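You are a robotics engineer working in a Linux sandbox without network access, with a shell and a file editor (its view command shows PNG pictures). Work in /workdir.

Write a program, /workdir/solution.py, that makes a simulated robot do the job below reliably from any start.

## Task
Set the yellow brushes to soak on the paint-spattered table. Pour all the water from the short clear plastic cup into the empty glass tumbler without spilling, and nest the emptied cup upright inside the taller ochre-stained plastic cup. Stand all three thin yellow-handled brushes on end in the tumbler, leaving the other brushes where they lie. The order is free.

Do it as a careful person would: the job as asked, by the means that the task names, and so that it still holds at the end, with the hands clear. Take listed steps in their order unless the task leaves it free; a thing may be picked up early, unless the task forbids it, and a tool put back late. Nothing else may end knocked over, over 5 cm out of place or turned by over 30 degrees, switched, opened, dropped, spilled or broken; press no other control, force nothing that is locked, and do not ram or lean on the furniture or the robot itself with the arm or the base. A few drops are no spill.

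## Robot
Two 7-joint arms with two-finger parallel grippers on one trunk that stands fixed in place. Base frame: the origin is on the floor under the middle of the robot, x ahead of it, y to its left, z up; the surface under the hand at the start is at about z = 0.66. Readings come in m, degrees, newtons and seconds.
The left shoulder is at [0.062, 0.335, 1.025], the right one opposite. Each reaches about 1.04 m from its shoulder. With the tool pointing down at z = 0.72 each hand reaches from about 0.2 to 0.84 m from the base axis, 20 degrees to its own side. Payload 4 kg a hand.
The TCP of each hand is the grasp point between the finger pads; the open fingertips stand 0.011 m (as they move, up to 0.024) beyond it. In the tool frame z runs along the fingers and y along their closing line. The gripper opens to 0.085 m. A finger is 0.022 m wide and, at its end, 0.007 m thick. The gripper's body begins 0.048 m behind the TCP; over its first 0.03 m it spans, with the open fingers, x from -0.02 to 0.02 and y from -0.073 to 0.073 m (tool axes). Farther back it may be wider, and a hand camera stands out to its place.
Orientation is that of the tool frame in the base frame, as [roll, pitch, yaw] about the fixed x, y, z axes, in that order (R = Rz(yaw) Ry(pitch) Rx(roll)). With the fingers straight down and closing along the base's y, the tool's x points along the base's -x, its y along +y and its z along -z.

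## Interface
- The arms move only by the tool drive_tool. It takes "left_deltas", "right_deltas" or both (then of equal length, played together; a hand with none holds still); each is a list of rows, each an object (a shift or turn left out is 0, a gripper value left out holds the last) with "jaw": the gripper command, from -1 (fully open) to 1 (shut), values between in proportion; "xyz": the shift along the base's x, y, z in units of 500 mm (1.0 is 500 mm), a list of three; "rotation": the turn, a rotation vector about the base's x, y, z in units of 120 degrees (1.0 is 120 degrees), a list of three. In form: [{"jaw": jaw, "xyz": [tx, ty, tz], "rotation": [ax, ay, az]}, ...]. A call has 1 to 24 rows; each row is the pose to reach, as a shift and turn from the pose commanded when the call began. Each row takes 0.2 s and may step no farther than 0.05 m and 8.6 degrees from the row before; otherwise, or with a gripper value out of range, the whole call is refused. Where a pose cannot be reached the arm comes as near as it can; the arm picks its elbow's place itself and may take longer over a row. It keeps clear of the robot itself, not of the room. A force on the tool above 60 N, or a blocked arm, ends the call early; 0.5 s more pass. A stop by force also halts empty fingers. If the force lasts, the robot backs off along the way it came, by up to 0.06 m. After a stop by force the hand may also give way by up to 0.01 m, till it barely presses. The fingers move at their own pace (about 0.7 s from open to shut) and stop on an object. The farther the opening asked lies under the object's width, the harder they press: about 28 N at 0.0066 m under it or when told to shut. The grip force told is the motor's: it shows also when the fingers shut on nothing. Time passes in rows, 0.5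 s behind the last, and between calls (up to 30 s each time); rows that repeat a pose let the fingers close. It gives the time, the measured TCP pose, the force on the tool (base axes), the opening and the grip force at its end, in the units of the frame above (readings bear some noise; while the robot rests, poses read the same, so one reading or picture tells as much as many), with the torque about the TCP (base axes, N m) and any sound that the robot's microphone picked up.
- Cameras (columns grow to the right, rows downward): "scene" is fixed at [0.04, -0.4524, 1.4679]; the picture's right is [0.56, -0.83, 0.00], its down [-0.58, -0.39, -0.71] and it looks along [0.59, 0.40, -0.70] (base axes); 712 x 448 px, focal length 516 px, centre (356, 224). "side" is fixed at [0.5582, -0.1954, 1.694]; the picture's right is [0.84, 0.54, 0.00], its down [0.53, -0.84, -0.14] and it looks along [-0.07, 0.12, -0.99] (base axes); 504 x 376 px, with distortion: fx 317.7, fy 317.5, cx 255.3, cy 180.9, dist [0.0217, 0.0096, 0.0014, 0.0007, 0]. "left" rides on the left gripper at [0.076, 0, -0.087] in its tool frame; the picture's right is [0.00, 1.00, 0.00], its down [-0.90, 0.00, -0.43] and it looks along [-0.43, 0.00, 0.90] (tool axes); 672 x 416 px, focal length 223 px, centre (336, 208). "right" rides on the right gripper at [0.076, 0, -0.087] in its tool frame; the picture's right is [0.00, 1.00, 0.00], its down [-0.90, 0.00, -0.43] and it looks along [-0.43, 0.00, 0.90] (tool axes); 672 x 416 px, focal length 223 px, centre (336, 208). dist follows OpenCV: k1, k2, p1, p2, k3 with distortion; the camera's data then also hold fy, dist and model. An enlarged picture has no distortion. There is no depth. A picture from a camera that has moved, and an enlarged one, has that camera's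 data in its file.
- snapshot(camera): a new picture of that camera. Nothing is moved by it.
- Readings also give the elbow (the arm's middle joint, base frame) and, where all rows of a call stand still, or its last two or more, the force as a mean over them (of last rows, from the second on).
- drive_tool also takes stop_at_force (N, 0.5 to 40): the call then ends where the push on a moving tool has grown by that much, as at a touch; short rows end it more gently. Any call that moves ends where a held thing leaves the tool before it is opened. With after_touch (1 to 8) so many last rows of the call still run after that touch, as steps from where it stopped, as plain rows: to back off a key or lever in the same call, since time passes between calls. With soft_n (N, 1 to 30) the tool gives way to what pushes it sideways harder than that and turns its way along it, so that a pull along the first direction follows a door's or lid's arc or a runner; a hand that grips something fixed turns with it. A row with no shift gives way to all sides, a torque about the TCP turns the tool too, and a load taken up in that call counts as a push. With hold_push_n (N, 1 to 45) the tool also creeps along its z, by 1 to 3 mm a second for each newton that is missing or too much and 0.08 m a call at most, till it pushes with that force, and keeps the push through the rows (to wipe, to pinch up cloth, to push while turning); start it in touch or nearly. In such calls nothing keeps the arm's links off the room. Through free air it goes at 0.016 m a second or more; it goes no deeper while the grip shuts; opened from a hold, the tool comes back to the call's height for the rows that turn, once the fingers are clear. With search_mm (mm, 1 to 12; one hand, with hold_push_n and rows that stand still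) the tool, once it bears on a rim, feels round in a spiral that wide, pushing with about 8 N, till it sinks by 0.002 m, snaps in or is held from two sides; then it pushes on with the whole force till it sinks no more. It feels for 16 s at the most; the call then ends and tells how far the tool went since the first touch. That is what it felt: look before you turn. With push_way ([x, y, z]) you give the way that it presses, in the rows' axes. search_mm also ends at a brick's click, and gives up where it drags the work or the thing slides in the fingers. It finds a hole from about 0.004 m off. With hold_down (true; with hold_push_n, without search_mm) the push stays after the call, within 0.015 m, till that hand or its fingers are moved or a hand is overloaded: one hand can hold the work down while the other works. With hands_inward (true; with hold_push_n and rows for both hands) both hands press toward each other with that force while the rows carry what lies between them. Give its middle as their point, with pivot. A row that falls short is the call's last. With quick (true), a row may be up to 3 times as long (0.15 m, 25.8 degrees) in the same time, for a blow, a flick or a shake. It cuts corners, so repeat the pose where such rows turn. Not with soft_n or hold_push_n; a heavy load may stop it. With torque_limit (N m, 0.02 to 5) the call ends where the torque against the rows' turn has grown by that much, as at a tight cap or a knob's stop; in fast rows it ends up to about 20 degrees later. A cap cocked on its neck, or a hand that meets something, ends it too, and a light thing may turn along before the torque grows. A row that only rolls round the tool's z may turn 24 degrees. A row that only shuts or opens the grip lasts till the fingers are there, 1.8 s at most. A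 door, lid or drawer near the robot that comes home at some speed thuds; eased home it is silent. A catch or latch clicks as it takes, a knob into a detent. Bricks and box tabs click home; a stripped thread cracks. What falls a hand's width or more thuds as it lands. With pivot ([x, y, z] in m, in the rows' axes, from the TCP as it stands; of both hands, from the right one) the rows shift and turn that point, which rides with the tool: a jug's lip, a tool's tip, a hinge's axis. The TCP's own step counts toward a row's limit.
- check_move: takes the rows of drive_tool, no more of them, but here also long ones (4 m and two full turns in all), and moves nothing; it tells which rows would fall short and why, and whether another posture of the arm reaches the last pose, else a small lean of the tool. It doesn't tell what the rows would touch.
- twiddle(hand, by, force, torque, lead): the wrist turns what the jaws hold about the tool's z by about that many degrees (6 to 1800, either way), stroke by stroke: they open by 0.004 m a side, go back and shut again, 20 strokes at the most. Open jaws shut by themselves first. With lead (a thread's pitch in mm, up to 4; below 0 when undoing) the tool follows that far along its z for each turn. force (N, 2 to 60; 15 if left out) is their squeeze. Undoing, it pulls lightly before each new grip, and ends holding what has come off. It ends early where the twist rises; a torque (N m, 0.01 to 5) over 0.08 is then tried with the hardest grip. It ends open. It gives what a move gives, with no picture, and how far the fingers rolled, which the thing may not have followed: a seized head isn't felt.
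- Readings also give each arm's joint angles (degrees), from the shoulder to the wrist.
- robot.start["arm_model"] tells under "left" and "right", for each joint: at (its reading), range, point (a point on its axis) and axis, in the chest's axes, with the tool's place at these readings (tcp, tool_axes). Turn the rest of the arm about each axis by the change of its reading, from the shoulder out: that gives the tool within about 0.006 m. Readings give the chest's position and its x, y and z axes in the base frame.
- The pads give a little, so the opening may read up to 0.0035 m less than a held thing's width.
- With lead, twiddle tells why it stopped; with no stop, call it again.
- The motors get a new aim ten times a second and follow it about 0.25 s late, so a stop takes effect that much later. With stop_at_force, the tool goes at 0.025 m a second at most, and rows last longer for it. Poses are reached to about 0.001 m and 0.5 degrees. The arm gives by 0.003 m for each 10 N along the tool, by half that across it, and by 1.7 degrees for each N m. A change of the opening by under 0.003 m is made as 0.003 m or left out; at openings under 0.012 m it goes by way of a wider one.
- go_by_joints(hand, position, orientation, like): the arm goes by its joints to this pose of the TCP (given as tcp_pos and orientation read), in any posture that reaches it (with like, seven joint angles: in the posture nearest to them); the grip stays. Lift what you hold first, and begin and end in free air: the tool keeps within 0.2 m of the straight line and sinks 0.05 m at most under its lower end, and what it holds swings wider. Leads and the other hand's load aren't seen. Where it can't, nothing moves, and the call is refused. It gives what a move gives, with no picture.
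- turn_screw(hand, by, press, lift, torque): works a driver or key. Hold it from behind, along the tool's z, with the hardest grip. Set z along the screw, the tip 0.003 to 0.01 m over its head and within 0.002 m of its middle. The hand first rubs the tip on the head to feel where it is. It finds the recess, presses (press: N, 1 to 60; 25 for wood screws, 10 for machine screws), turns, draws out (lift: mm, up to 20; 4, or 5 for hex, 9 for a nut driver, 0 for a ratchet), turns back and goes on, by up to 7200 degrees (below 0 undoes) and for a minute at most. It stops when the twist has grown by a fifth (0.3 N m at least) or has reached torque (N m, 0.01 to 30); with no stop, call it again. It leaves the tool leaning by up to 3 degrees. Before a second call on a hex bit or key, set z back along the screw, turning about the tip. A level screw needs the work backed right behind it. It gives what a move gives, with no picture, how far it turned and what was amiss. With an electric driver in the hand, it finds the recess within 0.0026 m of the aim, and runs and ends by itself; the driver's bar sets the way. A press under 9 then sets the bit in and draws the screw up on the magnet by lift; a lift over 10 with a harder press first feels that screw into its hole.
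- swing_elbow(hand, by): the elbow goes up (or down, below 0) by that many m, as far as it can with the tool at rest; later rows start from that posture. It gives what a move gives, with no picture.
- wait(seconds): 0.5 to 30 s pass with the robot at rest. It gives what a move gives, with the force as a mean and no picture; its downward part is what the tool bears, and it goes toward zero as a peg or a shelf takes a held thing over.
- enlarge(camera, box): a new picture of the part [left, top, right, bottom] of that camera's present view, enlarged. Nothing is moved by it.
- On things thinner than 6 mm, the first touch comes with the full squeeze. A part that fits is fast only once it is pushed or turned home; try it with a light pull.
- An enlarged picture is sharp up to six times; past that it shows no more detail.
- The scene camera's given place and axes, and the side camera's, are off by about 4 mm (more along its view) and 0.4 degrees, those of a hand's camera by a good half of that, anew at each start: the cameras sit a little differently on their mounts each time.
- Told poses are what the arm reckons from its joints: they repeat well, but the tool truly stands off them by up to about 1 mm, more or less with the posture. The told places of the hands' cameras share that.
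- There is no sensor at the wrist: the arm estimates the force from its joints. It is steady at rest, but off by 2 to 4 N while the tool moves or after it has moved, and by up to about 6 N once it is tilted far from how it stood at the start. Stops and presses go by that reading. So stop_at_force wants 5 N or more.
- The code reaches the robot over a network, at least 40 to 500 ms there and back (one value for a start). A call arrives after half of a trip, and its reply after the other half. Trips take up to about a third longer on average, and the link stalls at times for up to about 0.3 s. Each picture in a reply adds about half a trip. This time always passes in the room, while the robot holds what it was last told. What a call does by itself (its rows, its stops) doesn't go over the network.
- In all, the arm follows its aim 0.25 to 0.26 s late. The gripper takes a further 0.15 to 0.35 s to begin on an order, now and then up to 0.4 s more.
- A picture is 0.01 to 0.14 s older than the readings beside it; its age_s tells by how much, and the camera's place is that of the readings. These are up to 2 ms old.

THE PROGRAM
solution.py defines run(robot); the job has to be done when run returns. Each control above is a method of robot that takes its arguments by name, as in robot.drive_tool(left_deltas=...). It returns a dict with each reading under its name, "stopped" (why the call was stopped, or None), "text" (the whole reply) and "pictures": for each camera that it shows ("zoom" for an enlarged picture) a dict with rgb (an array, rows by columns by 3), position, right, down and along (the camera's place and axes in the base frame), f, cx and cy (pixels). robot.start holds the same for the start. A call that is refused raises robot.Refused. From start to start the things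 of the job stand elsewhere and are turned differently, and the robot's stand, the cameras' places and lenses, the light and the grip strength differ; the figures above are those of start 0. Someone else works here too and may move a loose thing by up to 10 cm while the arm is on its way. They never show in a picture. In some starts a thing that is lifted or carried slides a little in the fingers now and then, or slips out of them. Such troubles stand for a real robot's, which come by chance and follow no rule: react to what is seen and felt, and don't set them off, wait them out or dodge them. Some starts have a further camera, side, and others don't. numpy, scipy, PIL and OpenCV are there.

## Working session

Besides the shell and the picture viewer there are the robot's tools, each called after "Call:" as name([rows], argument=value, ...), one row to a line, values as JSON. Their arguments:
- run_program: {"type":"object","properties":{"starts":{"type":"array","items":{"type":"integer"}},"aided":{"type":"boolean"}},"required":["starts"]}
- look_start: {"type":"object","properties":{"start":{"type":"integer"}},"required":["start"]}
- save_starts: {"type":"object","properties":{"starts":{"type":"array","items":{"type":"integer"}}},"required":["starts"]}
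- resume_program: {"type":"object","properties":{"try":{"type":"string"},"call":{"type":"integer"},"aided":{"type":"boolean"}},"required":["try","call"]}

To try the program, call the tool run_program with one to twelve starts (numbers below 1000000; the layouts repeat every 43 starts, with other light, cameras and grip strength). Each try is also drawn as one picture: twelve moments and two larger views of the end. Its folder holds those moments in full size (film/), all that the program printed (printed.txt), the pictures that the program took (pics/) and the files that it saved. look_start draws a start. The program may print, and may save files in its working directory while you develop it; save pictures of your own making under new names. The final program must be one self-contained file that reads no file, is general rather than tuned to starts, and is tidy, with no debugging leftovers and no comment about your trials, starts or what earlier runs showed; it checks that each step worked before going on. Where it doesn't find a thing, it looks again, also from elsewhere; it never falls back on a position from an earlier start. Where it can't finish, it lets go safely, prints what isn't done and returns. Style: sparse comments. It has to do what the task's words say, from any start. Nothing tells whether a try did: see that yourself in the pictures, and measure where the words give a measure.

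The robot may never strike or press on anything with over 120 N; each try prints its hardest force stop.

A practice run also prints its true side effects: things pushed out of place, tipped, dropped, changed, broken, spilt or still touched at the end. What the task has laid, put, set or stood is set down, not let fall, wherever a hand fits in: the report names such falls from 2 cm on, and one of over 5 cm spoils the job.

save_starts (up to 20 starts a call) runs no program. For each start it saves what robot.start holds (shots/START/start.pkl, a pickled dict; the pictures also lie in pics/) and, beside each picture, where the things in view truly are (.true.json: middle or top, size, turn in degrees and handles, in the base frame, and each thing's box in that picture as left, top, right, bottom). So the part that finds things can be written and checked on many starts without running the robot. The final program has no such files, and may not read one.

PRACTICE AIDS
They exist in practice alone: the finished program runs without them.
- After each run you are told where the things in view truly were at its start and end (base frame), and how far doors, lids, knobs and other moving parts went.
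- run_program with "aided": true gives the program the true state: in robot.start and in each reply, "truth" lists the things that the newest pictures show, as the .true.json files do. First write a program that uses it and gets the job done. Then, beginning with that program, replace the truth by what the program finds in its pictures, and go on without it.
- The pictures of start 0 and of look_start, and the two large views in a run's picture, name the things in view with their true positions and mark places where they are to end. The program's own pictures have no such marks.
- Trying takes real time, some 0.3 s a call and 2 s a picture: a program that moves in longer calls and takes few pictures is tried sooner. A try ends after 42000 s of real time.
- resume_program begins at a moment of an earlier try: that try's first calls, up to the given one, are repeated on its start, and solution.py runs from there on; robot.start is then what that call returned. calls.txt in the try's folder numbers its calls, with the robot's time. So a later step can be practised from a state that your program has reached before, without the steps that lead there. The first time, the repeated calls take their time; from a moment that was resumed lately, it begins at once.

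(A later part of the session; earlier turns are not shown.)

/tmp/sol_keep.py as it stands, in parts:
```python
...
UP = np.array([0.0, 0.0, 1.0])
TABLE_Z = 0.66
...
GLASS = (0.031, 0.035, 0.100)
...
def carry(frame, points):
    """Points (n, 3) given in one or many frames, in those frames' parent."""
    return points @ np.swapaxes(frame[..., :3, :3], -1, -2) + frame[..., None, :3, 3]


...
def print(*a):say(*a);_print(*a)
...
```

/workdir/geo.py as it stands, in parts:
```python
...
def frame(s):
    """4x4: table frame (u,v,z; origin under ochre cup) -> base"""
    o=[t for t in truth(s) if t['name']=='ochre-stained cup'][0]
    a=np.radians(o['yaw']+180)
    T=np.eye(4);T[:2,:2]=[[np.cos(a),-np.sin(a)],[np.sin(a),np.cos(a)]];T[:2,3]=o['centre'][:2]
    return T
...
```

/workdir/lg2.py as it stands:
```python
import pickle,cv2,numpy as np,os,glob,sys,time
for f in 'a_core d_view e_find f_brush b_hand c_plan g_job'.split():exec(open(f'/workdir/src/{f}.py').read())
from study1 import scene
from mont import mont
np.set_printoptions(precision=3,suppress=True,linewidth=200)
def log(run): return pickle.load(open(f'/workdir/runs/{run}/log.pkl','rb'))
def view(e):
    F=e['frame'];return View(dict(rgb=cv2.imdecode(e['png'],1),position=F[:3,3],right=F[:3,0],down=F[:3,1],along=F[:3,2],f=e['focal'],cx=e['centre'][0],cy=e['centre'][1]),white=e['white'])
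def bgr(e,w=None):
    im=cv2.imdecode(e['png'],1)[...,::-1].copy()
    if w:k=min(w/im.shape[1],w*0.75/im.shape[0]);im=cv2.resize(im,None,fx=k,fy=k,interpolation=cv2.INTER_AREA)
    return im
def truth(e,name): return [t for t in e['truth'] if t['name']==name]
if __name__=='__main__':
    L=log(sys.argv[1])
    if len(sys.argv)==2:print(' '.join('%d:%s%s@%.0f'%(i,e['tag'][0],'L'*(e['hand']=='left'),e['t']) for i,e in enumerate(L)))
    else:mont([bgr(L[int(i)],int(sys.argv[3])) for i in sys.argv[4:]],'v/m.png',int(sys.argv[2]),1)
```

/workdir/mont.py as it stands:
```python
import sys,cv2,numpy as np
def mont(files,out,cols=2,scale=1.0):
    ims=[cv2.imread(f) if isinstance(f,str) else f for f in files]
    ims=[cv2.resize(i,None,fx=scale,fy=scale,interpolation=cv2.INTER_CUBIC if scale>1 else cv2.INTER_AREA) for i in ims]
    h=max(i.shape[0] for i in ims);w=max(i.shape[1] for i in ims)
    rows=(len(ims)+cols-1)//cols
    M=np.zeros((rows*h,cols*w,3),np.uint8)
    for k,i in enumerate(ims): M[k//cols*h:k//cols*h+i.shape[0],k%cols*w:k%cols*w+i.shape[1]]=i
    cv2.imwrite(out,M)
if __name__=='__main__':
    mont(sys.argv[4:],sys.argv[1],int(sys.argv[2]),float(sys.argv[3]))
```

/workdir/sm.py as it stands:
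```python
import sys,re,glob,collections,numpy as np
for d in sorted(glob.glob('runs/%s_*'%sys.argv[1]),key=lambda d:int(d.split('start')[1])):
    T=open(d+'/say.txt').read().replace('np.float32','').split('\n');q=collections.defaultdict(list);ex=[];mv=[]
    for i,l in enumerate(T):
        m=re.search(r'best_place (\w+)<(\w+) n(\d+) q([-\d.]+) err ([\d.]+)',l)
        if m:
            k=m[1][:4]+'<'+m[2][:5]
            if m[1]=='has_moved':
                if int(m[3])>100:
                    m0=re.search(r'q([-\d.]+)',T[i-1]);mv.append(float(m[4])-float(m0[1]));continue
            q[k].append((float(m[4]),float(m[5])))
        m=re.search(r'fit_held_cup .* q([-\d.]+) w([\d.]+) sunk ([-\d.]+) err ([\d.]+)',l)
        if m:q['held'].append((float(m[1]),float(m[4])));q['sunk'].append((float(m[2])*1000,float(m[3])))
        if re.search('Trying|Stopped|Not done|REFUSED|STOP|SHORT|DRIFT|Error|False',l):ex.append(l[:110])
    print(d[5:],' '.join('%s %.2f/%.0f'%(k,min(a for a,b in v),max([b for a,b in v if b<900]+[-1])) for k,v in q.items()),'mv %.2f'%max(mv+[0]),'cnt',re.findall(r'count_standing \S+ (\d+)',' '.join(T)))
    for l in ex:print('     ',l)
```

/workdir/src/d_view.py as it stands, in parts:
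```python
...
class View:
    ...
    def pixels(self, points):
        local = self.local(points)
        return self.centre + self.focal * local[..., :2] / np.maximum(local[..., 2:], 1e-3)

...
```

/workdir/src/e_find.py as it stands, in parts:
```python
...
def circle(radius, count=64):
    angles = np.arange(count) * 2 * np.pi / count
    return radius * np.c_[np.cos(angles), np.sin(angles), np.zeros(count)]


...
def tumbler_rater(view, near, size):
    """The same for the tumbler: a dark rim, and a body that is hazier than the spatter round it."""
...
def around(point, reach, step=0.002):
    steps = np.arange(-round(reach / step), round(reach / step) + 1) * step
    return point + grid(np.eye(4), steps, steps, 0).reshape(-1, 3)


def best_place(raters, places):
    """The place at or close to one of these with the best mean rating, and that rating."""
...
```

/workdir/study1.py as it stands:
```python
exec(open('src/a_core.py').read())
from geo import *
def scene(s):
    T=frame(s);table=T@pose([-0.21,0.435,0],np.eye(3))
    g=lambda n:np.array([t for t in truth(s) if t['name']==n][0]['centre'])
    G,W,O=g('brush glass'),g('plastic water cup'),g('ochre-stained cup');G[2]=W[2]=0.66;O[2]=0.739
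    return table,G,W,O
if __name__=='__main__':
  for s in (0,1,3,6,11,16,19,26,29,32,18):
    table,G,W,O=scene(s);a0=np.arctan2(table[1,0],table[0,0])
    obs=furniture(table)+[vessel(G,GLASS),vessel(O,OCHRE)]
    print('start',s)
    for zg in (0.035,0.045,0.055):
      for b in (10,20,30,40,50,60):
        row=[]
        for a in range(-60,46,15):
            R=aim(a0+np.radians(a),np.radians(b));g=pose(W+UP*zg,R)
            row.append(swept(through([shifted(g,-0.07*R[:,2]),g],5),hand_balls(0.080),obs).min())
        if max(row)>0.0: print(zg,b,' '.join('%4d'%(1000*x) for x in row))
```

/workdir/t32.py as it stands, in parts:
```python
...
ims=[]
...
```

Call:
run_program(starts=[149,142,144,146,148,150,152,154,156,158,160,172], aided=true)

```text
start 149: the program ran to its end; ended at 451 s after 296 calls; force stops 0; side effects: none; picture: runs/041_start149/film.png
truly, at the start (base frame, m): plastic water cup middle [0.614, -0.104, 0.699], turned -154.0 degrees; brush glass middle [0.536, -0.025, 0.71], turned -7.0 degrees; ochre-stained cup middle [0.675, -0.315, 0.796], turned -135.0 degrees; fine brush middle [0.368, -0.085, 0.663], turned -135.0 degrees; fine brush middle [0.407, -0.148, 0.663], turned -146.0 degrees; fine brush middle [0.455, -0.165, 0.663], turned -142.0 degrees; grape slat middle [0.699, 0.233, 0.98], turned -45.0 degrees; waterfall panel middle [0.536, -0.487, 1.274], turned -135.0 degrees; pale lily slat middle [0.636, 0.296, 0.981], turned -45.0 degrees; square-headed lily slat middle [0.576, 0.356, 0.982], turned -45.0 degrees; fine brush middle [0.709, -0.181, 0.849], turned 32.0 degrees; picture card middle [0.747, -0.156, 0.845], turned -135.0 degrees; oval painted panel middle [0.798, -0.223, 1.15],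 turned -135.0 degrees; coppered lily slat middle [0.518, 0.413, 0.979], turned -45.0 degrees; paint rag middle [0.558, 0.086, 0.678], its own corners [[0.489, 0.134, 0.658], [0.566, 0.02, 0.662], [0.615, 0.035, 0.664], [0.547, 0.151, 0.661]], 35% lying open; rinsing mug middle [0.66, 0.08, 0.696], turned 90.0 degrees
truly, at the end (base frame, m): plastic water cup middle [0.675, -0.314, 0.8], turned 162.0 degrees; brush glass middle [0.536, -0.025, 0.71], turned -7.0 degrees; ochre-stained cup middle [0.675, -0.314, 0.796], turned -138.0 degrees; fine brush middle [0.553, 0.013, 0.782], turned -112.0 degrees; fine brush middle [0.561, -0.032, 0.755], turned -169.0 degrees; fine brush middle [0.545, -0.042, 0.743], turned 137.0 degrees; coppered lily slat middle [0.518, 0.413, 0.979], turned -45.0 degrees; water lily slat middle [0.462, 0.469, 0.979], turned -45.0 degrees; square-headed lily slat middle [0.576, 0.356, 0.982], turned -45.0 degrees; laurel slat middle [0.407, 0.524, 0.976], turned -45.0 degrees; pale lily slat middle [0.636, 0.296, 0.981], turned -45.0 degrees; silvered olive slat middle [0.352, 0.579, 0.975], turned -45.0 degrees; fine brush middle [0.709, -0.181, 0.849], turned 32.0 degrees; grape slat middle [0.699, 0.233, 0.98], turned -45.0 degrees; picture card middle [0.747, -0.156, 0.845], turned -135.0 degrees; olive slat middle [0.297, 0.633, 0.975], turned -45.0 degrees
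Trying again: a brush isn't where it was
Trying again: a brush isn't where it was
Trying again: a brush isn't where it was
Trying again: a brush isn't where it was
Done: pouring the water
Done: nesting the cup
Done: standing the brushes

start 142: the program ran to its end; ended at 445 s after 284 calls; force stops 0; side effects: none; picture: runs/041_start142/film.png
truly, at the start (base frame, m): plastic water cup middle [0.587, -0.163, 0.699], turned -135.0 degrees; brush glass middle [0.509, -0.093, 0.71], turned -137.0 degrees; ochre-stained cup middle [0.64, -0.35, 0.796], turned -135.0 degrees; fine brush middle [0.372, -0.076, 0.663], turned -124.0 degrees; fine brush middle [0.371, -0.173, 0.663], turned -135.0 degrees; fine brush middle [0.407, -0.241, 0.663], turned -154.0 degrees; waterfall panel middle [0.5, -0.522, 1.274], turned -135.0 degrees; pale lily slat middle [0.601, 0.261, 0.981], turned -45.0 degrees; grape slat middle [0.663, 0.198, 0.98], turned -45.0 degrees; square-headed lily slat middle [0.541, 0.321, 0.982], turned -45.0 degrees; oval painted panel middle [0.763, -0.259, 1.15], turned -135.0 degrees; coppered lily slat middle [0.483, 0.378, 0.979], turned -45.0 degrees; fine brush middle [0.674, -0.217, 0.849], turned 32.0 degrees; dark green pot lid middle [0.476, -0.437, 0.736], turned -137.0 degrees; red ochre pot lid middle [0.518, -0.395, 0.736], turned -134.0 degrees; fine brush middle [0.556, -0.383, 0.742], turned 50.0 degrees
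truly, at the end (base frame, m): plastic water cup middle [0.639, -0.349, 0.807], turned -173.0 degrees; brush glass middle [0.509, -0.093, 0.71], turned -137.0 degrees; ochre-stained cup middle [0.64, -0.349, 0.796], turned -135.0 degrees; fine brush middle [0.505, -0.135, 0.785], turned 101.0 degrees; fine brush middle [0.535, -0.097, 0.756], turned 167.0 degrees; fine brush middle [0.523, -0.083, 0.744], turned -155.0 degrees; grape slat middle [0.663, 0.198, 0.98], turned -45.0 degrees; fine brush middle [0.674, -0.217, 0.849], turned 32.0 degrees; pale lily slat middle [0.601, 0.261, 0.981], turned -45.0 degrees; oval painted panel middle [0.763, -0.259, 1.15], turned -135.0 degrees; picture card middle [0.711, -0.191, 0.845], turned -135.0 degrees; square-headed lily slat middle [0.541, 0.321, 0.982], turned -45.0 degrees; coppered lily slat middle [0.483, 0.378, 0.979], turned -45.0 degrees; wicker basket middle [0.71, -0.198, 0.792], turned -133.0 degrees; fine brush middle [0.766, -0.235, 0.849], turned 44.0 degrees; paint rag middle [0.523, 0.051, 0.678], its own corners [[0.453, 0.099, 0.658], [0.531, -0.016, 0.662], [0.58, 0.0, 0.664], [0.511, 0.116, 0.661]], 35% lying open
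Trying again: a brush isn't where it was
Done: pouring the water
Done: nesting the cup
Done: standing the brushes

start 144: the program ran to its end; ended at 422 s after 250 calls; force stops 0; side effects: none; picture: runs/041_start144/film.png
truly, at the start (base frame, m): plastic water cup middle [0.63, -0.081, 0.699], turned 56.0 degrees; brush glass middle [0.525, -0.03, 0.71], turned -170.0 degrees; ochre-stained cup middle [0.675, -0.315, 0.796], turned -135.0 degrees; fine brush middle [0.359, -0.09, 0.663], turned 46.0 degrees; fine brush middle [0.407, -0.138, 0.663], turned -135.0 degrees; fine brush middle [0.406, -0.168, 0.663], turned -136.0 degrees; waterfall panel middle [0.536, -0.487, 1.274], turned -135.0 degrees; pale lily slat middle [0.636, 0.296, 0.981], turned -45.0 degrees; square-headed lily slat middle [0.576, 0.356, 0.982], turned -45.0 degrees; grape slat middle [0.699, 0.233, 0.98], turned -45.0 degrees; coppered lily slat middle [0.518, 0.413, 0.979], turned -45.0 degrees; dark green pot lid middle [0.512, -0.402, 0.736], turned -137.0 degrees; round painted panel middle [0.434, -0.598, 0.82], turned -135.0 degrees; water lily slat middle [0.462, 0.469, 0.979], turned -45.0 degrees; red ochre pot lid middle [0.554, -0.36, 0.736], turned -134.0 degrees; burnt umber pot lid middle [0.554, -0.444, 0.736], turned -134.0 degrees
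truly, at the end (base frame, m): plastic water cup middle [0.675, -0.315, 0.8], turned 15.0 degrees; brush glass middle [0.525, -0.03, 0.71], turned -170.0 degrees; ochre-stained cup middle [0.675, -0.315, 0.796], turned -135.0 degrees; fine brush middle [0.547, 0.006, 0.782], turned -120.0 degrees; fine brush middle [0.537, -0.051, 0.754], turned 131.0 degrees; fine brush middle [0.531, -0.031, 0.749], turned 175.0 degrees; oval painted panel middle [0.798, -0.223, 1.15], turned -135.0 degrees; fine brush middle [0.709, -0.181, 0.849], turned 32.0 degrees; grape slat middle [0.699, 0.233, 0.98], turned -45.0 degrees; picture card middle [0.747, -0.155, 0.845], turned -135.0 degrees; square-headed lily slat middle [0.576, 0.356, 0.982], turned -45.0 degrees; pale lily slat middle [0.636, 0.296, 0.981], turned -45.0 degrees; coppered lily slat middle [0.518, 0.413, 0.979], turned -45.0 degrees; fine brush middle [0.801, -0.2, 0.849], turned 44.0 degrees; wicker basket middle [0.745, -0.163, 0.792], turned -133.0 degrees; water lily slat middle [0.462, 0.469, 0.979], turned -45.0 degrees
Done: pouring the water
Done: nesting the cup
Done: standing the brushes

start 146: the program ran to its end; ended at 395 s after 245 calls; force stops 0; side effects: none; picture: runs/041_start146/film.png
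truly, at the start (base frame, m): plastic water cup middle [0.639, -0.083, 0.699], turned -124.0 degrees; brush glass middle [0.534, -0.033, 0.71], turned 180.0 degrees; ochre-stained cup middle [0.675, -0.315, 0.796], turned -135.0 degrees; fine brush middle [0.38, -0.045, 0.663], turned -127.0 degrees; fine brush middle [0.407, -0.138, 0.663], turned -135.0 degrees; fine brush middle [0.479, -0.183, 0.663], turned -99.0 degrees; waterfall panel middle [0.536, -0.487, 1.274], turned -135.0 degrees; pale lily slat middle [0.636, 0.296, 0.981], turned -45.0 degrees; grape slat middle [0.699, 0.233, 0.98], turned -45.0 degrees; square-headed lily slat middle [0.576, 0.356, 0.982], turned -45.0 degrees; coppered lily slat middle [0.518, 0.413, 0.979], turned -45.0 degrees; dark green pot lid middle [0.512, -0.402, 0.736], turned -137.0 degrees; red ochre pot lid middle [0.554, -0.36, 0.736], turned -134.0 degrees; oval painted panel middle [0.798, -0.223, 1.15], turned -135.0 degrees; fine brush middle [0.591, -0.347, 0.742], turned 50.0 degrees; violet pot lid middle [0.596, -0.318, 0.736], turned -136.0 degrees
truly, at the end (base frame, m): plastic water cup middle [0.675, -0.314, 0.8], turned 165.0 degrees; brush glass middle [0.534, -0.033, 0.71], turned 180.0 degrees; ochre-stained cup middle [0.675, -0.314, 0.796], turned -135.0 degrees; fine brush middle [0.552, 0.005, 0.782], turned -115.0 degrees; fine brush middle [0.55, -0.027, 0.758], turned -154.0 degrees; fine brush middle [0.54, -0.032, 0.749], turned 175.0 degrees; oval painted panel middle [0.798, -0.223, 1.15], turned -135.0 degrees; fine brush middle [0.709, -0.181, 0.849], turned 32.0 degrees; grape slat middle [0.699, 0.233, 0.98], turned -45.0 degrees; picture card middle [0.747, -0.155, 0.845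], turned -135.0 degrees; square-headed lily slat middle [0.576, 0.356, 0.982], turned -45.0 degrees; pale lily slat middle [0.636, 0.296, 0.981], turned -45.0 degrees; coppered lily slat middle [0.518, 0.413, 0.979], turned -45.0 degrees; fine brush middle [0.801, -0.2, 0.849], turned 44.0 degrees; water lily slat middle [0.462, 0.469, 0.979], turned -45.0 degrees; wicker basket middle [0.745, -0.163, 0.792], turned -133.0 degrees
Done: pouring the water
Done: nesting the cup
Done: standing the brushes

start 148: the program ran to its end; ended at 487 s after 276 calls; force stops 0; side effects: none; picture: runs/041_start148/film.png
truly, at the start (base frame, m): plastic water cup middle [0.612, -0.184, 0.699], turned -140.0 degrees; brush glass middle [0.559, -0.106, 0.71], turned -135.0 degrees; ochre-stained cup middle [0.675, -0.385, 0.796], turned -135.0 degrees; fine brush middle [0.368, -0.155, 0.663], turned -135.0 degrees; fine brush middle [0.437, -0.195, 0.663], turned 31.0 degrees; fine brush middle [0.453, -0.254, 0.663], turned -135.0 degrees; grape slat middle [0.699, 0.163, 0.98], turned -45.0 degrees; pale lily slat middle [0.636, 0.225, 0.981], turned -45.0 degrees; square-headed lily slat middle [0.576, 0.285, 0.982], turned -45.0 degrees; waterfall panel middle [0.536, -0.557, 1.274], turned -135.0 degrees; coppered lily slat middle [0.518, 0.343, 0.979], turned -45.0 degrees; water lily slat middle [0.462, 0.399, 0.979], turned -45.0 degrees; oval painted panel middle [0.798, -0.294, 1.15], turned -135.0 degrees; paint rag middle [0.558, 0.016, 0.678], its own corners [[0.489, 0.064, 0.658], [0.566, -0.051, 0.662], [0.615, -0.035, 0.664], [0.547, 0.081, 0.661]], 35% lying open; rinsing mug middle [0.66, 0.01, 0.696], turned 90.0 degrees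; fine brush middle [0.709, -0.252, 0.849], turned 32.0 degrees
truly, at the end (base frame, m): plastic water cup middle [0.675, -0.385, 0.8], turned 165.0 degrees; brush glass middle [0.559, -0.106, 0.71], turned -135.0 degrees; ochre-stained cup middle [0.675, -0.385, 0.796], turned -135.0 degrees; fine brush middle [0.601, -0.106, 0.782], turned -178.0 degrees; fine brush middle [0.575, -0.112, 0.757], turned 155.0 degrees; fine brush middle [0.552, -0.086, 0.745], turned -106.0 degrees; oval painted panel middle [0.798, -0.294, 1.15], turned -135.0 degrees; fine brush middle [0.709, -0.252, 0.849], turned 32.0 degrees; picture card middle [0.747, -0.226, 0.845], turned -135.0 degrees; square-headed lily slat middle [0.576, 0.285, 0.982], turned -45.0 degrees; fine brush middle [0.801, -0.271, 0.849], turned 44.0 degrees; pale lily slat middle [0.636, 0.225, 0.981], turned -45.0 degrees; wicker basket middle [0.745, -0.234, 0.792], turned -133.0 degrees; coppered lily slat middle [0.518, 0.343, 0.979], turned -45.0 degrees; grape slat middle [0.699, 0.163, 0.98], turned -45.0 degrees; dark blue pot lid middle [0.692, -0.292, 0.736], turned -137.0 degrees
Trying again: a brush isn't where it was
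Done: pouring the water
Done: nesting the cup
Done: standing the brushes

start 150: the program ran to its end; ended at 86 s after 46 calls; force stops 0; side effects: none; picture: runs/041_start150/film.png
truly, at the start (base frame, m): plastic water cup middle [0.63, 0.25, 0.699], turned -90.0 degrees; brush glass middle [0.52, 0.27, 0.71], turned -90.0 degrees; ochre-stained cup middle [0.8, 0.155, 0.796], turned -90.0 degrees; fine brush middle [0.425, 0.063, 0.663], turned 75.0 degrees; fine brush middle [0.485, 0.09, 0.663], turned -90.0 degrees; fine brush middle [0.547, 0.137, 0.663], turned 72.0 degrees; pale lily slat middle [0.341, 0.559, 0.981], turned 0.0 degrees; grape slat middle [0.429, 0.559, 0.98], turned 0.0 degrees; square-headed lily slat middle [0.256, 0.559, 0.982], turned 0.0 degrees; coppered lily slat middle [0.174, 0.559, 0.979], turned 0.0 degrees; water lily slat middle [0.095, 0.559, 0.979], turned 0.0 degrees
truly, at the end (base frame, m): plastic water cup middle [0.63, 0.25, 0.699], turned -90.0 degrees; brush glass middle [0.52, 0.27, 0.71], turned -90.0 degrees; ochre-stained cup middle [0.8, 0.155, 0.796], turned -90.0 degrees; fine brush middle [0.425, 0.063, 0.663], turned 75.0 degrees; fine brush middle [0.485, 0.09, 0.663], turned -90.0 degrees; fine brush middle [0.547, 0.137, 0.663], turned 72.0 degrees; fine brush middle [0.73, 0.273, 0.849], turned 77.0 degrees; picture card middle [0.738, 0.318, 0.845], turned -90.0 degrees; green earth pot lid middle [0.746, 0.156, 0.736], turned -88.0 degrees; wicker basket middle [0.742, 0.312, 0.792], turned -88.0 degrees; dark blue pot lid middle [0.746, 0.233, 0.736], turned -92.0 degrees; violet pot lid middle [0.746, 0.097, 0.736], turned -91.0 degrees; fine brush middle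 [0.808, 0.325, 0.849], turned 89.0 degrees; fine brush middle [0.764, 0.072, 0.742], turned 95.0 degrees; red ochre pot lid middle [0.746, 0.037, 0.736], turned -89.0 degrees; green earth paint pot middle [0.746, 0.156, 0.706], turned -88.0 degrees
Stopped: the tumbler wasn't found
Not done: pouring the water
Not done: nesting the cup
Not done: standing the brushes

start 152: the program ran to its end; ended at 412 s after 270 calls; force stops 0; side effects: none; picture: runs/041_start152/film.png
truly, at the start (base frame, m): plastic water cup middle [0.622, -0.127, 0.699], turned -135.0 degrees; brush glass middle [0.559, -0.035, 0.71], turned -135.0 degrees; ochre-stained cup middle [0.675, -0.315, 0.796], turned -135.0 degrees; fine brush middle [0.402, -0.067, 0.663], turned 35.0 degrees; fine brush middle [0.407, -0.138, 0.663], turned -135.0 degrees; fine brush middle [0.477, -0.211, 0.663], turned -174.0 degrees; waterfall panel middle [0.536, -0.487, 1.274], turned -135.0 degrees; pale lily slat middle [0.636, 0.296, 0.981], turned -45.0 degrees; grape slat middle [0.699, 0.233, 0.98], turned -45.0 degrees; square-headed lily slat middle [0.576, 0.356, 0.982], turned -45.0 degrees; coppered lily slat middle [0.518, 0.413, 0.979], turned -45.0 degrees; dark green pot lid middle [0.512, -0.402, 0.736], turned -137.0 degrees; red ochre pot lid middle [0.554, -0.36, 0.736], turned -134.0 degrees; round painted panel middle [0.434, -0.598, 0.82], turned -135.0 degrees; fine brush middle [0.591, -0.347, 0.742], turned 50.0 degrees; burnt umber pot lid middle [0.554, -0.444, 0.736], turned -134.0 degrees
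truly, at the end (base frame, m): plastic water cup middle [0.676, -0.318, 0.806], turned -162.0 degrees; brush glass middle [0.559, -0.035, 0.71], turned -135.0 degrees; ochre-stained cup middle [0.677, -0.317, 0.796], turned -139.0 degrees; fine brush middle [0.594, -0.013, 0.782], turned -143.0 degrees; fine brush middle [0.577, -0.038, 0.757], turned 174.0 degrees; fine brush middle [0.565, -0.038, 0.749], turned 146.0 degrees; fine brush middle [0.709, -0.181, 0.849], turned 32.0 degrees; oval painted panel middle [0.798, -0.223, 1.15], turned -135.0 degrees; grape slat middle [0.699, 0.233, 0.98], turned -45.0 degrees; square-headed lily slat middle [0.576, 0.356, 0.982], turned -45.0 degrees; picture card middle [0.747, -0.155, 0.845], turned -135.0 degrees; coppered lily slat middle [0.518, 0.413, 0.979], turned -45.0 degrees; pale lily slat middle [0.636, 0.296, 0.981], turned -45.0 degrees; water lily slat middle [0.462, 0.469, 0.979], turned -45.0 degrees; fine brush middle [0.801, -0.2, 0.849], turned 44.0 degrees; wicker basket middle [0.745, -0.163, 0.792], turned -133.0 degrees
Trying again: stopped in row 5 (right hand): the held thing left the tool; the commanded pose is now the measured one
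Done: pouring the water
Done: nesting the cup
Done: standing the brushes

start 154: the program ran to its end; ended at 342 s after 243 calls; force stops 0; side effects: none; picture: runs/041_start154/film.png
truly, at the start (base frame, m): plastic water cup middle [0.622, -0.127, 0.699], turned -135.0 degrees; brush glass middle [0.559, -0.035, 0.71], turned -135.0 degrees; ochre-stained cup middle [0.675, -0.315, 0.796], turned -135.0 degrees; fine brush middle [0.368, -0.085, 0.663], turned -135.0 degrees; fine brush middle [0.407, -0.138, 0.663], turned -135.0 degrees; fine brush middle [0.453, -0.184, 0.663], turned -135.0 degrees; waterfall panel middle [0.536, -0.487, 1.274], turned -135.0 degrees; pale lily slat middle [0.636, 0.296, 0.981], turned -45.0 degrees; grape slat middle [0.699, 0.233, 0.98], turned -45.0 degrees; square-headed lily slat middle [0.576, 0.356, 0.982], turned -45.0 degrees; coppered lily slat middle [0.518, 0.413, 0.979], turned -45.0 degrees; water lily slat middle [0.462, 0.469, 0.979], turned -45.0 degrees; oval painted panel middle [0.798, -0.223, 1.15], turned -135.0 degrees; dark green pot lid middle [0.512, -0.402, 0.736], turned -137.0 degrees; red ochre pot lid middle [0.554, -0.36, 0.736], turned -134.0 degrees; fine brush middle [0.709, -0.181, 0.849], turned 32.0 degrees
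truly, at the end (base frame, m): plastic water cup middle [0.675, -0.314, 0.8], turned -165.0 degrees; brush glass middle [0.559, -0.035, 0.71], turned -135.0 degrees; ochre-stained cup middle [0.675, -0.314, 0.796], turned -135.0 degrees; fine brush middle [0.575, 0.004, 0.782], turned -110.0 degrees; fine brush middle [0.582, -0.044, 0.755], turned -178.0 degrees; fine brush middle [0.572, -0.04, 0.745], turned 173.0 degrees; grape slat middle [0.699, 0.233, 0.98], turned -45.0 degrees; square-headed lily slat middle [0.576, 0.356, 0.982], turned -45.0 degrees; pale lily slat middle [0.636, 0.296, 0.981], turned -45.0 degrees; fine brush middle [0.709, -0.181, 0.849], turned 32.0 degrees; coppered lily slat middle [0.518, 0.413, 0.979], turned -45.0 degrees; oval painted panel middle [0.798, -0.223, 1.15], turned -135.0 degrees; picture card middle [0.747, -0.156, 0.845], turned -135.0 degrees; water lily slat middle [0.462, 0.469, 0.979], turned -45.0 degrees; wicker basket middle [0.745, -0.163, 0.792], turned -133.0 degrees; fine brush middle [0.801, -0.2, 0.849], turned 44.0 degrees
Done: pouring the water
Done: nesting the cup
Done: standing the brushes

start 156: the program ran to its end; ended at 396 s after 246 calls; force stops 0; side effects: none; picture: runs/041_start156/film.png
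truly, at the start (base frame, m): plastic water cup middle [0.622, -0.127, 0.699], turned -135.0 degrees; brush glass middle [0.559, -0.035, 0.71], turned -135.0 degrees; ochre-stained cup middle [0.675, -0.315, 0.796], turned -135.0 degrees; fine brush middle [0.372, -0.1, 0.663], turned 31.0 degrees; fine brush middle [0.407, -0.138, 0.663], turned -135.0 degrees; fine brush middle [0.482, -0.188, 0.663], turned 97.0 degrees; waterfall panel middle [0.536, -0.487, 1.274], turned -135.0 degrees; grape slat middle [0.699, 0.233, 0.98], turned -45.0 degrees; pale lily slat middle [0.636, 0.296, 0.981], turned -45.0 degrees; dark green pot lid middle [0.512, -0.402, 0.736], turned -137.0 degrees; red ochre pot lid middle [0.554, -0.36, 0.736], turned -134.0 degrees; round painted panel middle [0.434, -0.598, 0.82], turned -135.0 degrees; fine brush middle [0.591, -0.347, 0.742], turned 50.0 degrees; square-headed lily slat middle [0.576, 0.356, 0.982], turned -45.0 degrees; burnt umber pot lid middle [0.554, -0.444, 0.736], turned -134.0 degrees; violet pot lid middle [0.596, -0.318, 0.736], turned -136.0 degrees
truly, at the end (base frame, m): plastic water cup middle [0.676, -0.314, 0.809], turned -151.0 degrees; brush glass middle [0.559, -0.035, 0.71], turned -135.0 degrees; ochre-stained cup middle [0.676, -0.314, 0.796], turned -135.0 degrees; fine brush middle [0.573, 0.005, 0.782], turned -106.0 degrees; fine brush middle [0.583, -0.04, 0.754], turned -175.0 degrees; fine brush middle [0.571, -0.039, 0.745], turned 170.0 degrees; oval painted panel middle [0.798, -0.223, 1.15], turned -135.0 degrees; fine brush middle [0.709, -0.181, 0.849], turned 32.0 degrees; picture card middle [0.747, -0.155, 0.845], turned -135.0 degrees; square-headed lily slat middle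 [0.576, 0.356, 0.982], turned -45.0 degrees; coppered lily slat middle [0.518, 0.413, 0.979], turned -45.0 degrees; grape slat middle [0.699, 0.233, 0.98], turned -45.0 degrees; pale lily slat middle [0.636, 0.296, 0.981], turned -45.0 degrees; water lily slat middle [0.462, 0.469, 0.979], turned -45.0 degrees; fine brush middle [0.801, -0.2, 0.849], turned 44.0 degrees; wicker basket middle [0.745, -0.163, 0.792], turned -133.0 degrees
Done: pouring the water
Done: nesting the cup
Done: standing the brushes

start 158: the program ran to its end; ended at 386 s after 253 calls; force stops 0; side effects: none; picture: runs/041_start158/film.png
truly, at the start (base frame, m): plastic water cup middle [0.542, -0.184, 0.699], turned 51.0 degrees; brush glass middle [0.488, -0.106, 0.71], turned -135.0 degrees; ochre-stained cup middle [0.605, -0.385, 0.796], turned -135.0 degrees; fine brush middle [0.332, -0.12, 0.663], turned 33.0 degrees; fine brush middle [0.336, -0.209, 0.663], turned -135.0 degrees; fine brush middle [0.396, -0.246, 0.663], turned 50.0 degrees; waterfall panel middle [0.465, -0.557, 1.274], turned -135.0 degrees; grape slat middle [0.628, 0.163, 0.98], turned -45.0 degrees; pale lily slat middle [0.566, 0.225, 0.981], turned -45.0 degrees; oval painted panel middle [0.728, -0.294, 1.15], turned -135.0 degrees; dark green pot lid middle [0.441, -0.472, 0.736], turned -137.0 degrees; red ochre pot lid middle [0.483, -0.43, 0.736], turned -134.0 degrees; fine brush middle [0.638, -0.252, 0.849], turned 32.0 degrees; picture card middle [0.676, -0.226, 0.845], turned -135.0 degrees; fine brush middle [0.521, -0.418, 0.742], turned 50.0 degrees; square-headed lily slat middle [0.506, 0.285, 0.982], turned -45.0 degrees
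truly, at the end (base frame, m): plastic water cup middle [0.605, -0.385, 0.8], turned -15.0 degrees; brush glass middle [0.488, -0.106, 0.71], turned -135.0 degrees; ochre-stained cup middle [0.605, -0.385, 0.796], turned -135.0 degrees; fine brush middle [0.516, -0.074, 0.782], turned -123.0 degrees; fine brush middle [0.509, -0.12, 0.754], turned 153.0 degrees; fine brush middle [0.496, -0.102, 0.748], turned -164.0 degrees; grape slat middle [0.628, 0.163, 0.98], turned -45.0 degrees; square-headed lily slat middle [0.506, 0.285, 0.982], turned -45.0 degrees; coppered lily slat middle [0.448, 0.343, 0.979], turned -45.0 degrees; fine brush middle [0.638, -0.252, 0.849], turned 32.0 degrees; pale lily slat middle [0.566, 0.225, 0.981], turned -45.0 degrees; water lily slat middle [0.392, 0.399, 0.979], turned -45.0 degrees; oval painted panel middle [0.728, -0.294, 1.15], turned -135.0 degrees; picture card middle [0.676, -0.226, 0.845], turned -135.0 degrees; laurel slat middle [0.336, 0.453, 0.976], turned -45.0 degrees; wicker basket middle [0.675, -0.234, 0.792], turned -133.0 degrees
Done: pouring the water
Done: nesting the cup
Done: standing the brushes

start 160: the program ran to its end; ended at 412 s after 247 calls; force stops 0; side effects: none; picture: runs/041_start160/film.png
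truly, at the start (base frame, m): plastic water cup middle [0.622, -0.127, 0.699], turned -135.0 degrees; brush glass middle [0.559, -0.035, 0.71], turned -135.0 degrees; ochre-stained cup middle [0.675, -0.315, 0.796], turned -135.0 degrees; fine brush middle [0.405, -0.061, 0.663], turned -125.0 degrees; fine brush middle [0.452, -0.136, 0.663], turned 40.0 degrees; fine brush middle [0.48, -0.176, 0.663], turned 59.0 degrees; waterfall panel middle [0.536, -0.487, 1.274], turned -135.0 degrees; pale lily slat middle [0.636, 0.296, 0.981], turned -45.0 degrees; square-headed lily slat middle [0.576, 0.356, 0.982], turned -45.0 degrees; grape slat middle [0.699, 0.233, 0.98], turned -45.0 degrees; coppered lily slat middle [0.518, 0.413, 0.979], turned -45.0 degrees; oval painted panel middle [0.798, -0.223, 1.15], turned -135.0 degrees; water lily slat middle [0.462, 0.469, 0.979], turned -45.0 degrees
truly, at the end (base frame, m): plastic water cup middle [0.675, -0.315, 0.8], turned -136.0 degrees; brush glass middle [0.559, -0.035, 0.71], turned -135.0 degrees; ochre-stained cup middle [0.675, -0.315, 0.796], turned -136.0 degrees; fine brush middle [0.597, -0.018, 0.782], turned -158.0 degrees; fine brush middle [0.569, -0.022, 0.758], turned -128.0 degrees; fine brush middle [0.562, -0.057, 0.746], turned 141.0 degrees; grape slat middle [0.699, 0.233, 0.98], turned -45.0 degrees; square-headed lily slat middle [0.576, 0.356, 0.982], turned -45.0 degrees; fine brush middle [0.709, -0.181, 0.849], turned 32.0 degrees; pale lily slat middle [0.636, 0.296, 0.981], turned -45.0 degrees; oval painted panel middle [0.798, -0.223, 1.15], turned -135.0 degrees; coppered lily slat middle [0.518, 0.413, 0.979], turned -45.0 degrees; picture card middle [0.747, -0.155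, 0.845], turned -135.0 degrees; water lily slat middle [0.462, 0.469, 0.979], turned -45.0 degrees; wicker basket middle [0.745, -0.163, 0.792], turned -133.0 degrees; fine brush middle [0.801, -0.2, 0.849], turned 44.0 degrees
Done: pouring the water
Done: nesting the cup
Done: standing the brushes

start 172: the program ran to its end; ended at 412 s after 270 calls; force stops 0; side effects: none; picture: runs/041_start172/film.png
truly, at the start (base frame, m): plastic water cup middle [0.658, -0.163, 0.699], turned -135.0 degrees; brush glass middle [0.594, -0.071, 0.71], turned -135.0 degrees; ochre-stained cup middle [0.711, -0.35, 0.796], turned -135.0 degrees; fine brush middle [0.439, -0.105, 0.663], turned -136.0 degrees; fine brush middle [0.453, -0.196, 0.663], turned 23.0 degrees; fine brush middle [0.533, -0.237, 0.663], turned 26.0 degrees; waterfall panel middle [0.571, -0.522, 1.274], turned -135.0 degrees; square-headed lily slat middle [0.612, 0.321, 0.982], turned -45.0 degrees; pale lily slat middle [0.672, 0.261, 0.981], turned -45.0 degrees; coppered lily slat middle [0.554, 0.378, 0.979], turned -45.0 degrees; oval painted panel middle [0.834, -0.258, 1.15], turned -135.0 degrees; water lily slat middle [0.498, 0.434, 0.979], turned -45.0 degrees; grape slat middle [0.734, 0.198, 0.98], turned -45.0 degrees; dark green pot lid middle [0.547, -0.437, 0.736], turned -137.0 degrees; red ochre pot lid middle [0.589, -0.395, 0.736], turned -134.0 degrees; fine brush middle [0.627, -0.382, 0.742], turned 50.0 degrees
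truly, at the end (base frame, m): plastic water cup middle [0.709, -0.357, 0.8], turned 179.0 degrees; brush glass middle [0.594, -0.071, 0.71], turned -135.0 degrees; ochre-stained cup middle [0.709, -0.357, 0.796], turned -121.0 degrees; fine brush middle [0.621, -0.038, 0.782], turned -124.0 degrees; fine brush middle [0.615, -0.085, 0.754], turned 161.0 degrees; fine brush middle [0.605, -0.079, 0.745], turned 145.0 degrees; square-headed lily slat middle [0.612, 0.321, 0.982], turned -45.0 degrees; coppered lily slat middle [0.554, 0.378, 0.979], turned -45.0 degrees; pale lily slat middle [0.672, 0.261, 0.981], turned -45.0 degrees; grape slat middle [0.734, 0.198, 0.98], turned -45.0 degrees; water lily slat middle [0.498, 0.434, 0.979], turned -45.0 degrees; fine brush middle [0.745, -0.216, 0.849], turned 32.0 degrees; picture card middle [0.782, -0.191, 0.845], turned -135.0 degrees; oval painted panel middle [0.834, -0.258, 1.15], turned -135.0 degrees; laurel slat middle [0.443, 0.488, 0.976], turned -45.0 degrees; paint rag middle [0.593, 0.051, 0.678], its own corners [[0.524, 0.099, 0.658], [0.601, -0.016, 0.662], [0.651, 0.0, 0.664], [0.582, 0.116, 0.661]], 35% lying open
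Trying again: stopped (right hand): the held thing left the tool; the commanded pose is now the measured one
Done: pouring the water
Done: nesting the cup
Done: standing the brushes
```

```bash
cd /workdir && python sm.py 041; cat runs/041_start150/say.txt; python lg2.py 041_start150; cat src/z_dev.py
```

```text
041_start142 loca<prepa 0.46/2 loca<pick_ 0.59/2 pick<empty 0.57/1 has_<pick_ 1.19/2 held 0.59/2 sunk 8.10/0 has_<bring 1.17/2 has_<nest 0.38/1 sees<empty 0.66/2 has_<surve 0.91/3 has_<stand 0.89/2 mv 0.00 cnt ['5']
      222 confirm 0.191 0.125 False
      224 Trying again: a brush isn't where it was
041_start144 loca<prepa 0.53/2 loca<pick_ 0.52/0 pick<empty 0.51/1 has_<pick_ 1.06/2 held 0.46/2 sunk 8.50/-1 has_<bring 1.05/2 has_<nest 0.51/2 sees<empty 0.63/3 has_<surve 0.78/5 has_<stand 0.83/5 mv 0.00 cnt ['3']
      312 REFUSED go_by_joints it found no way there; nothing moved
041_start146 loca<prepa 0.62/1 loca<pick_ 0.61/1 pick<empty 0.57/1 has_<pick_ 0.98/1 held 0.53/2 sunk 6.90/2 has_<bring 0.88/1 has_<nest 0.45/2 sees<empty 0.64/3 has_<surve 0.72/4 has_<stand 0.71/4 mv 0.00 cnt ['5']
041_start148 loca<prepa 0.60/1 loca<pick_ 0.60/0 pick<empty 0.51/1 has_<pick_ 1.20/1 held 0.58/3 sunk 6.80/1 has_<bring 1.13/2 has_<nest 0.45/1 sees<empty 0.63/4 has_<surve 0.81/1 has_<stand 0.82/1 mv 0.00 cnt ['4']
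      409 confirm 0.168 0.125 False
      411 Trying again: a brush isn't where it was
041_start149 loca<prepa 0.55/3 loca<pick_ 0.56/1 pick<empty 0.49/2 has_<pick_ 1.20/3 held 0.50/4 sunk 7.30/1 has_<bring 1.09/2 has_<nest 0.53/2 sees<empty 0.63/4 has_<surve 0.84/3 has_<stand 0.85/3 mv 0.00 cnt ['3']
      139 REFUSED go_by_joints it found no way there; nothing moved
      316 confirm 0.168 0.125 False
      318 Trying again: a brush isn't where it was
      337 confirm 0.167 0.125 False
      339 Trying again: a brush isn't where it was
      358 confirm 0.168 0.125 False
      360 Trying again: a brush isn't where it was
      381 confirm 0.167 0.110 False
      383 Trying again: a brush isn't where it was
041_start150 loca<prepa 0.54/3 mv 0.00 cnt []
      84 Stopped: the tumbler wasn't found
      84 Not done: pouring the water
      84 Not done: nesting the cup
      84 Not done: standing the brushes
041_start152 loca<prepa 0.60/2 loca<pick_ 0.59/1 pick<empty 0.45/2 has_<pick_ 1.21/2 held 0.57/2 sunk 6.70/1 has_<bring 1.20/1 has_<nest 0.36/3 sees<empty 0.64/1 has_<surve 0.79/2 has_<stand 0.84/2 mv 0.00 cnt ['4']
      209 STOP drive_tool stopped in row 5 (right hand): the held thing left the tool; the commanded pose is now the
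      216 Trying again: stopped in row 5 (right hand): the held thing left the tool; the commanded pose is now the m
041_start154 loca<prepa 0.43/3 loca<pick_ 0.42/2 pick<empty 0.49/2 has_<pick_ 1.27/2 held 0.54/4 sunk 8.00/-0 has_<bring 1.15/2 has_<nest 0.39/5 sees<empty 0.63/2 has_<surve 0.85/2 has_<stand 0.87/2 mv 0.00 cnt ['3']
041_start156 loca<prepa 0.59/1 loca<pick_ 0.59/1 pick<empty 0.51/2 has_<pick_ 1.17/0 held 0.53/2 sunk 8.00/-0 has_<bring 1.11/0 has_<nest 0.53/2 sees<empty 0.65/2 has_<surve 0.82/0 has_<stand 0.86/0 mv 0.00 cnt ['3']
      32 DRIFT 0.0009000000000001229
      222 REFUSED go_by_joints it found no way there; nothing moved
      222 REFUSED go_by_joints it found no way there; nothing moved
041_start158 loca<prepa 0.57/1 loca<pick_ 0.56/1 pick<empty 0.54/1 has_<pick_ 1.21/2 held 0.54/2 sunk 8.40/-1 has_<bring 1.13/2 has_<nest 0.53/1 sees<empty 0.65/5 has_<surve 0.89/2 has_<stand 0.90/3 mv 0.00 cnt ['3']
      348 REFUSED go_by_joints it found no way there; nothing moved
041_start160 loca<prepa 0.57/1 loca<pick_ 0.57/0 pick<empty 0.52/2 has_<pick_ 1.18/2 held 0.48/3 sunk 7.90/1 has_<bring 1.07/2 has_<nest 0.48/2 sees<empty 0.62/4 has_<surve 0.90/2 has_<stand 0.93/2 mv 0.00 cnt ['3']
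      370 REFUSED go_by_joints it found no way there; nothing moved
041_start172 loca<prepa 0.56/1 loca<pick_ 0.57/1 pick<empty 0.53/2 has_<pick_ 1.18/2 held 0.53/4 sunk 6.40/2 has_<bring 1.04/2 has_<nest 0.50/2 sees<empty 0.63/4 has_<surve 0.79/5 has_<stand 0.82/5 mv 0.00 cnt ['3']
      347 STOP go_by_joints stopped (right hand): the held thing left the tool; the commanded pose is now the measur
      355 Trying again: stopped (right hand): the held thing left the tool; the commanded pose is now the measured o
17 begin right ['post_watcher'] 295 cost 3.60 (min 3.60) [32, 0, 12, 90, -33, 66, -122] 0.3s
26 begin left ['viewpoints'] 9 cost 0.00 (min 0.00) [90, 17, 56, 126, 33, 34, 87] 0.1s
37 begin left ['viewpoints'] 7 cost 0.00 (min 0.00) [57, 18, 44, 96, -14, 67, 19] 0.4s
61 begin left ['viewpoints'] 7 cost 0.00 (min 0.00) [48, 28, 42, 96, -18, 36, 46] 0.1s
61 best_place locate<prepare n22801 q0.64 err 2.3
68 begin left ['viewpoints'] 9 cost 0.00 (min 0.00) [82, 15, 45, 125, 40, 37, 80] 0.4s
68 best_place locate<prepare n22801 q0.54 err 3.1
71 begin left ['viewpoints'] 9 cost 0.00 (min 0.00) [82, 15, 45, 125, 39, 37, 80] 0.1s
71 best_place locate<prepare n19981 q0.61 err 2.0
84 begin left ['viewpoints'] 3 cost 0.00 (min 0.00) [21, 53, -23, 49, 36, 105, 36] 0.9s
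84 best_place locate<prepare n19981 q0.65 err 2.4
84 Stopped: the tumbler wasn't found
84 Not done: pouring the water
84 Not done: nesting the cup
84 Not done: standing the brushes
0:settle_cameras@0 1:settle_camerasL@26 2:settle_camerasL@37 3:settle_camerasL@47 4:locateL@61 5:locateL@68 6:locate@68 7:locateL@71 8:locate@71 9:locateL@84 10:locate@84


import pickle,sys,traceback,time as _time
TXT=[];LOG=[];ST={'n':0,'truth':[],'job':None}
def say(*a): TXT.append(('%.0f '%max(ST['job'].hand.reply['t'],ST['job'].watcher.reply['t']) if ST['job'] else '')+' '.join(str(x) for x in a).replace('np.float64',''))
def _things(r):
    t=r.get('truth',[]); return t['things'] if isinstance(t,dict) else t
def _stack():
    f=sys._getframe(2);o=[]
    while f:
        if f.f_code.co_name in vars(Job) :o.append(f.f_code.co_name)
        f=f.f_back
    return [x for x in o if x not in('raters','persist')]
class _Robot:
    def __init__(s,r):s.r=r;s.start=r.start;s.Refused=r.Refused
    def __getattr__(s,n):
        def call(**k):
            try:r=getattr(s.r,n)(**k)
            except s.Refused as e: say('REFUSED',n,str(e)[:150]);raise
            if r.get('pictures'):ST['truth']+=[t for t in _things(r) if t not in ST['truth']]
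            if n=='check_move' and 'short' in r['text']:say('REFUSED check',_stack()[:1],r['text'][-170:])
            if n=='enlarge':ST['tiles'].append(r['pictures']['zoom'])
            if r.get('stopped') and 'stop_at_force' not in k:say('STOP',n,r['stopped'][:120])
            return r
        return call
_read=Hand.read
def read(self,reply):self.reply=reply;return _read(self,reply)
Hand.read=read
_look=Hand.look
def look(self,points,zoom=4):
    ST['truth']=[];ST['tiles']=[];v=_look(self,points,zoom);j=ST['job']
    drift=max(np.abs(np.array(t['position'])-ST['tiles'][0]['position']).max() for t in ST['tiles'])
    if drift>0.0004:say('DRIFT',drift)
    LOG.append(dict(tag=_stack(),t=j.hand.reply['t'],hand=self.name,png=cv2.imencode('.png',v.rgb.astype(np.uint8))[1],frame=v.frame.copy(),focal=v.focal,centre=v.centre,white=v.white,truth=ST['truth'],pose=j.hand.pose,opening=j.hand.opening,table=j.table,places=dict(j.places),held=j.held,standing=list(j.standing),tiles=len(ST['tiles'])))
    return v
Hand.look=look
def _near(p,names):
    T=[t for e in LOG[-2:] for t in e['truth'] if t['name'] in names]
    return min([round(1000*float(np.linalg.norm(np.array(t['centre'][:2])-p[:2])),1) for t in T]+[999])
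def _wrap(name,show):
    f=globals()[name]
    def g(*a):
        r=f(*a);say(name,'<'.join(_stack()[:2]),show(r,*a));return r
    globals()[name]=g
_wrap('best_place',lambda r,ra,pl:'n%d q%.2f err %s'%(len(pl),r[1],_near(r[0],('plastic water cup','brush glass','ochre-stained cup'))))
_wrap('fit_held_cup',lambda r,v,tool,h,s:'q%.2f w%.4f sunk %.1f err %s'%(r[1],ST['job'].hand.opening,1000*(fingertips(r[0])-fingertips(h)),_near(carry(tool@np.linalg.inv(r[0]),0.039*UP[None])[0],('plastic water cup',))))
_wrap('find_brushes',lambda r,v,t:[(round(l,3),_near(F[:3,3]+l/2*F[:3,0],('fine brush',))) for F,l in r])
_wrap('count_standing',lambda r,v,w,t:r)
_cb=Job.confirm_brush
def cb(self,frame,reach,end):
    r=_cb(self,frame,reach,end);LOG[-1]['args']=(frame,reach,end);say('confirm %.3f %.3f'%(end,reach),r is not None and (1000*(np.linalg.inv(frame)@r@[reach,0,0,1])[1]).round(1));return r
cb.__name__='confirm_brush';Job.confirm_brush=cb
_init=Job.__init__
def init(self,robot):_init(self,robot);ST['job']=self
Job.__init__=init
_begin=Hand.begin
def begin(self,opts,*a):
    t=_time.process_time();k=_begin(self,opts,*a);say('begin',self.name,_stack()[:1],len(opts),'cost %.2f (min %.2f)'%(k[1],min(o[1] for o in opts)),np.degrees(self.q).round().astype(int).tolist(),'%.1fs'%(_time.process_time()-t));return k
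Hand.begin=begin
_drive=Hand.drive
def drive(self,path,*a,**k):
    r=_drive(self,path,*a,**k);a,b=gap(self.pose,np.reshape(path,(-1,4,4))[-1])
    if not r and (np.linalg.norm(a)>0.003 or np.linalg.norm(b)>0.026):say('SHORT',_stack()[:1],(1000*a).round(1),np.degrees(b).round(1),np.degrees(self.q).round())
    return r
Hand.drive=drive
_print=print
def print(*a):say(*a);_print(*a)
_run=run
def run(robot):
    try:_run(_Robot(robot))
    except Exception as e: say(traceback.format_exc());_print('EXC',repr(e))
    pickle.dump(LOG,open('log.pkl','wb'));open('say.txt','w').write('\n'.join(TXT)+'\n')
```

```bash
cd /workdir && cat > t62.py <<'EOF'
from lg2 import *
L=log('041_start150');ims=[]
for i in (7,8,9,10):
    e=L[i];v=view(e);T=truth(e,'brush glass')[0];p=np.array([*T['centre'][:2],TABLE_Z])
    r=tumbler_rater(v,p,GLASS);x,q=best_place([r],around(p,0.006));x2,q2=best_place([r],around(p,0.12));print(i,e['hand'],v.frame[:3,3],carry(np.linalg.inv(e['table']),v.frame[None,:3,3]),x-p,q,x2-p,q2,v.rgb.mean())
    im=bgr(e)
    for pp in v.pixels(x+circle(0.035,24)+0.1*UP):cv2.circle(im,tuple(pp.astype(int).tolist()),1,(0,255,0),-1)
    k=min(672/im.shape[1],500/im.shape[0]);ims.append(cv2.resize(im,None,fx=k,fy=k,interpolation=cv2.INTER_AREA))
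mont(ims,'v/m.png',2,1)
EOF
python t62.py; grep -h "locate<prepare" runs/0{35,36,38,39,41}*/say.txt | grep -v n22801 | awk '{print $5}' | sort | head -20 | tr '\n' ' '
```

```text
7 left [0.334 0.141 0.982] [[0.198 0.031 0.982]] [-0.002 -0.001  0.   ] 0.8619621314874433 [-0.003 -0.001  0.   ] 0.8619621314874433 61.466698
8 right [ 0.388 -0.141  1.22 ] [[-0.084 -0.022  1.22 ]] [-0.003 -0.004  0.   ] 0.794810137890066 [-0.003 -0.004  0.   ] 0.794810137890066 79.429825
9 left [0.606 0.063 1.002] [[ 0.119 -0.241  1.002]] [-0.002 -0.002  0.   ] 0.8024808687902747 [-0.002 -0.002  0.   ] 0.8024808687902747 61.679493
10 right [ 0.388 -0.141  1.22 ] [[-0.084 -0.022  1.22 ]] [-0.003 -0.004  0.   ] 0.8059448999496099 [-0.003 -0.004  0.   ] 0.8059448999496099 76.74423
q0.58 q0.61 q0.65 q0.76 q0.76 q0.77 q0.77 q0.78 q0.79 q0.79 q0.80 q0.81 q0.81 q0.82 q0.83 q0.83 q0.84 q0.84 q0.85 q0.85 grep: runs/036*/say.txt: No such file or directory
```

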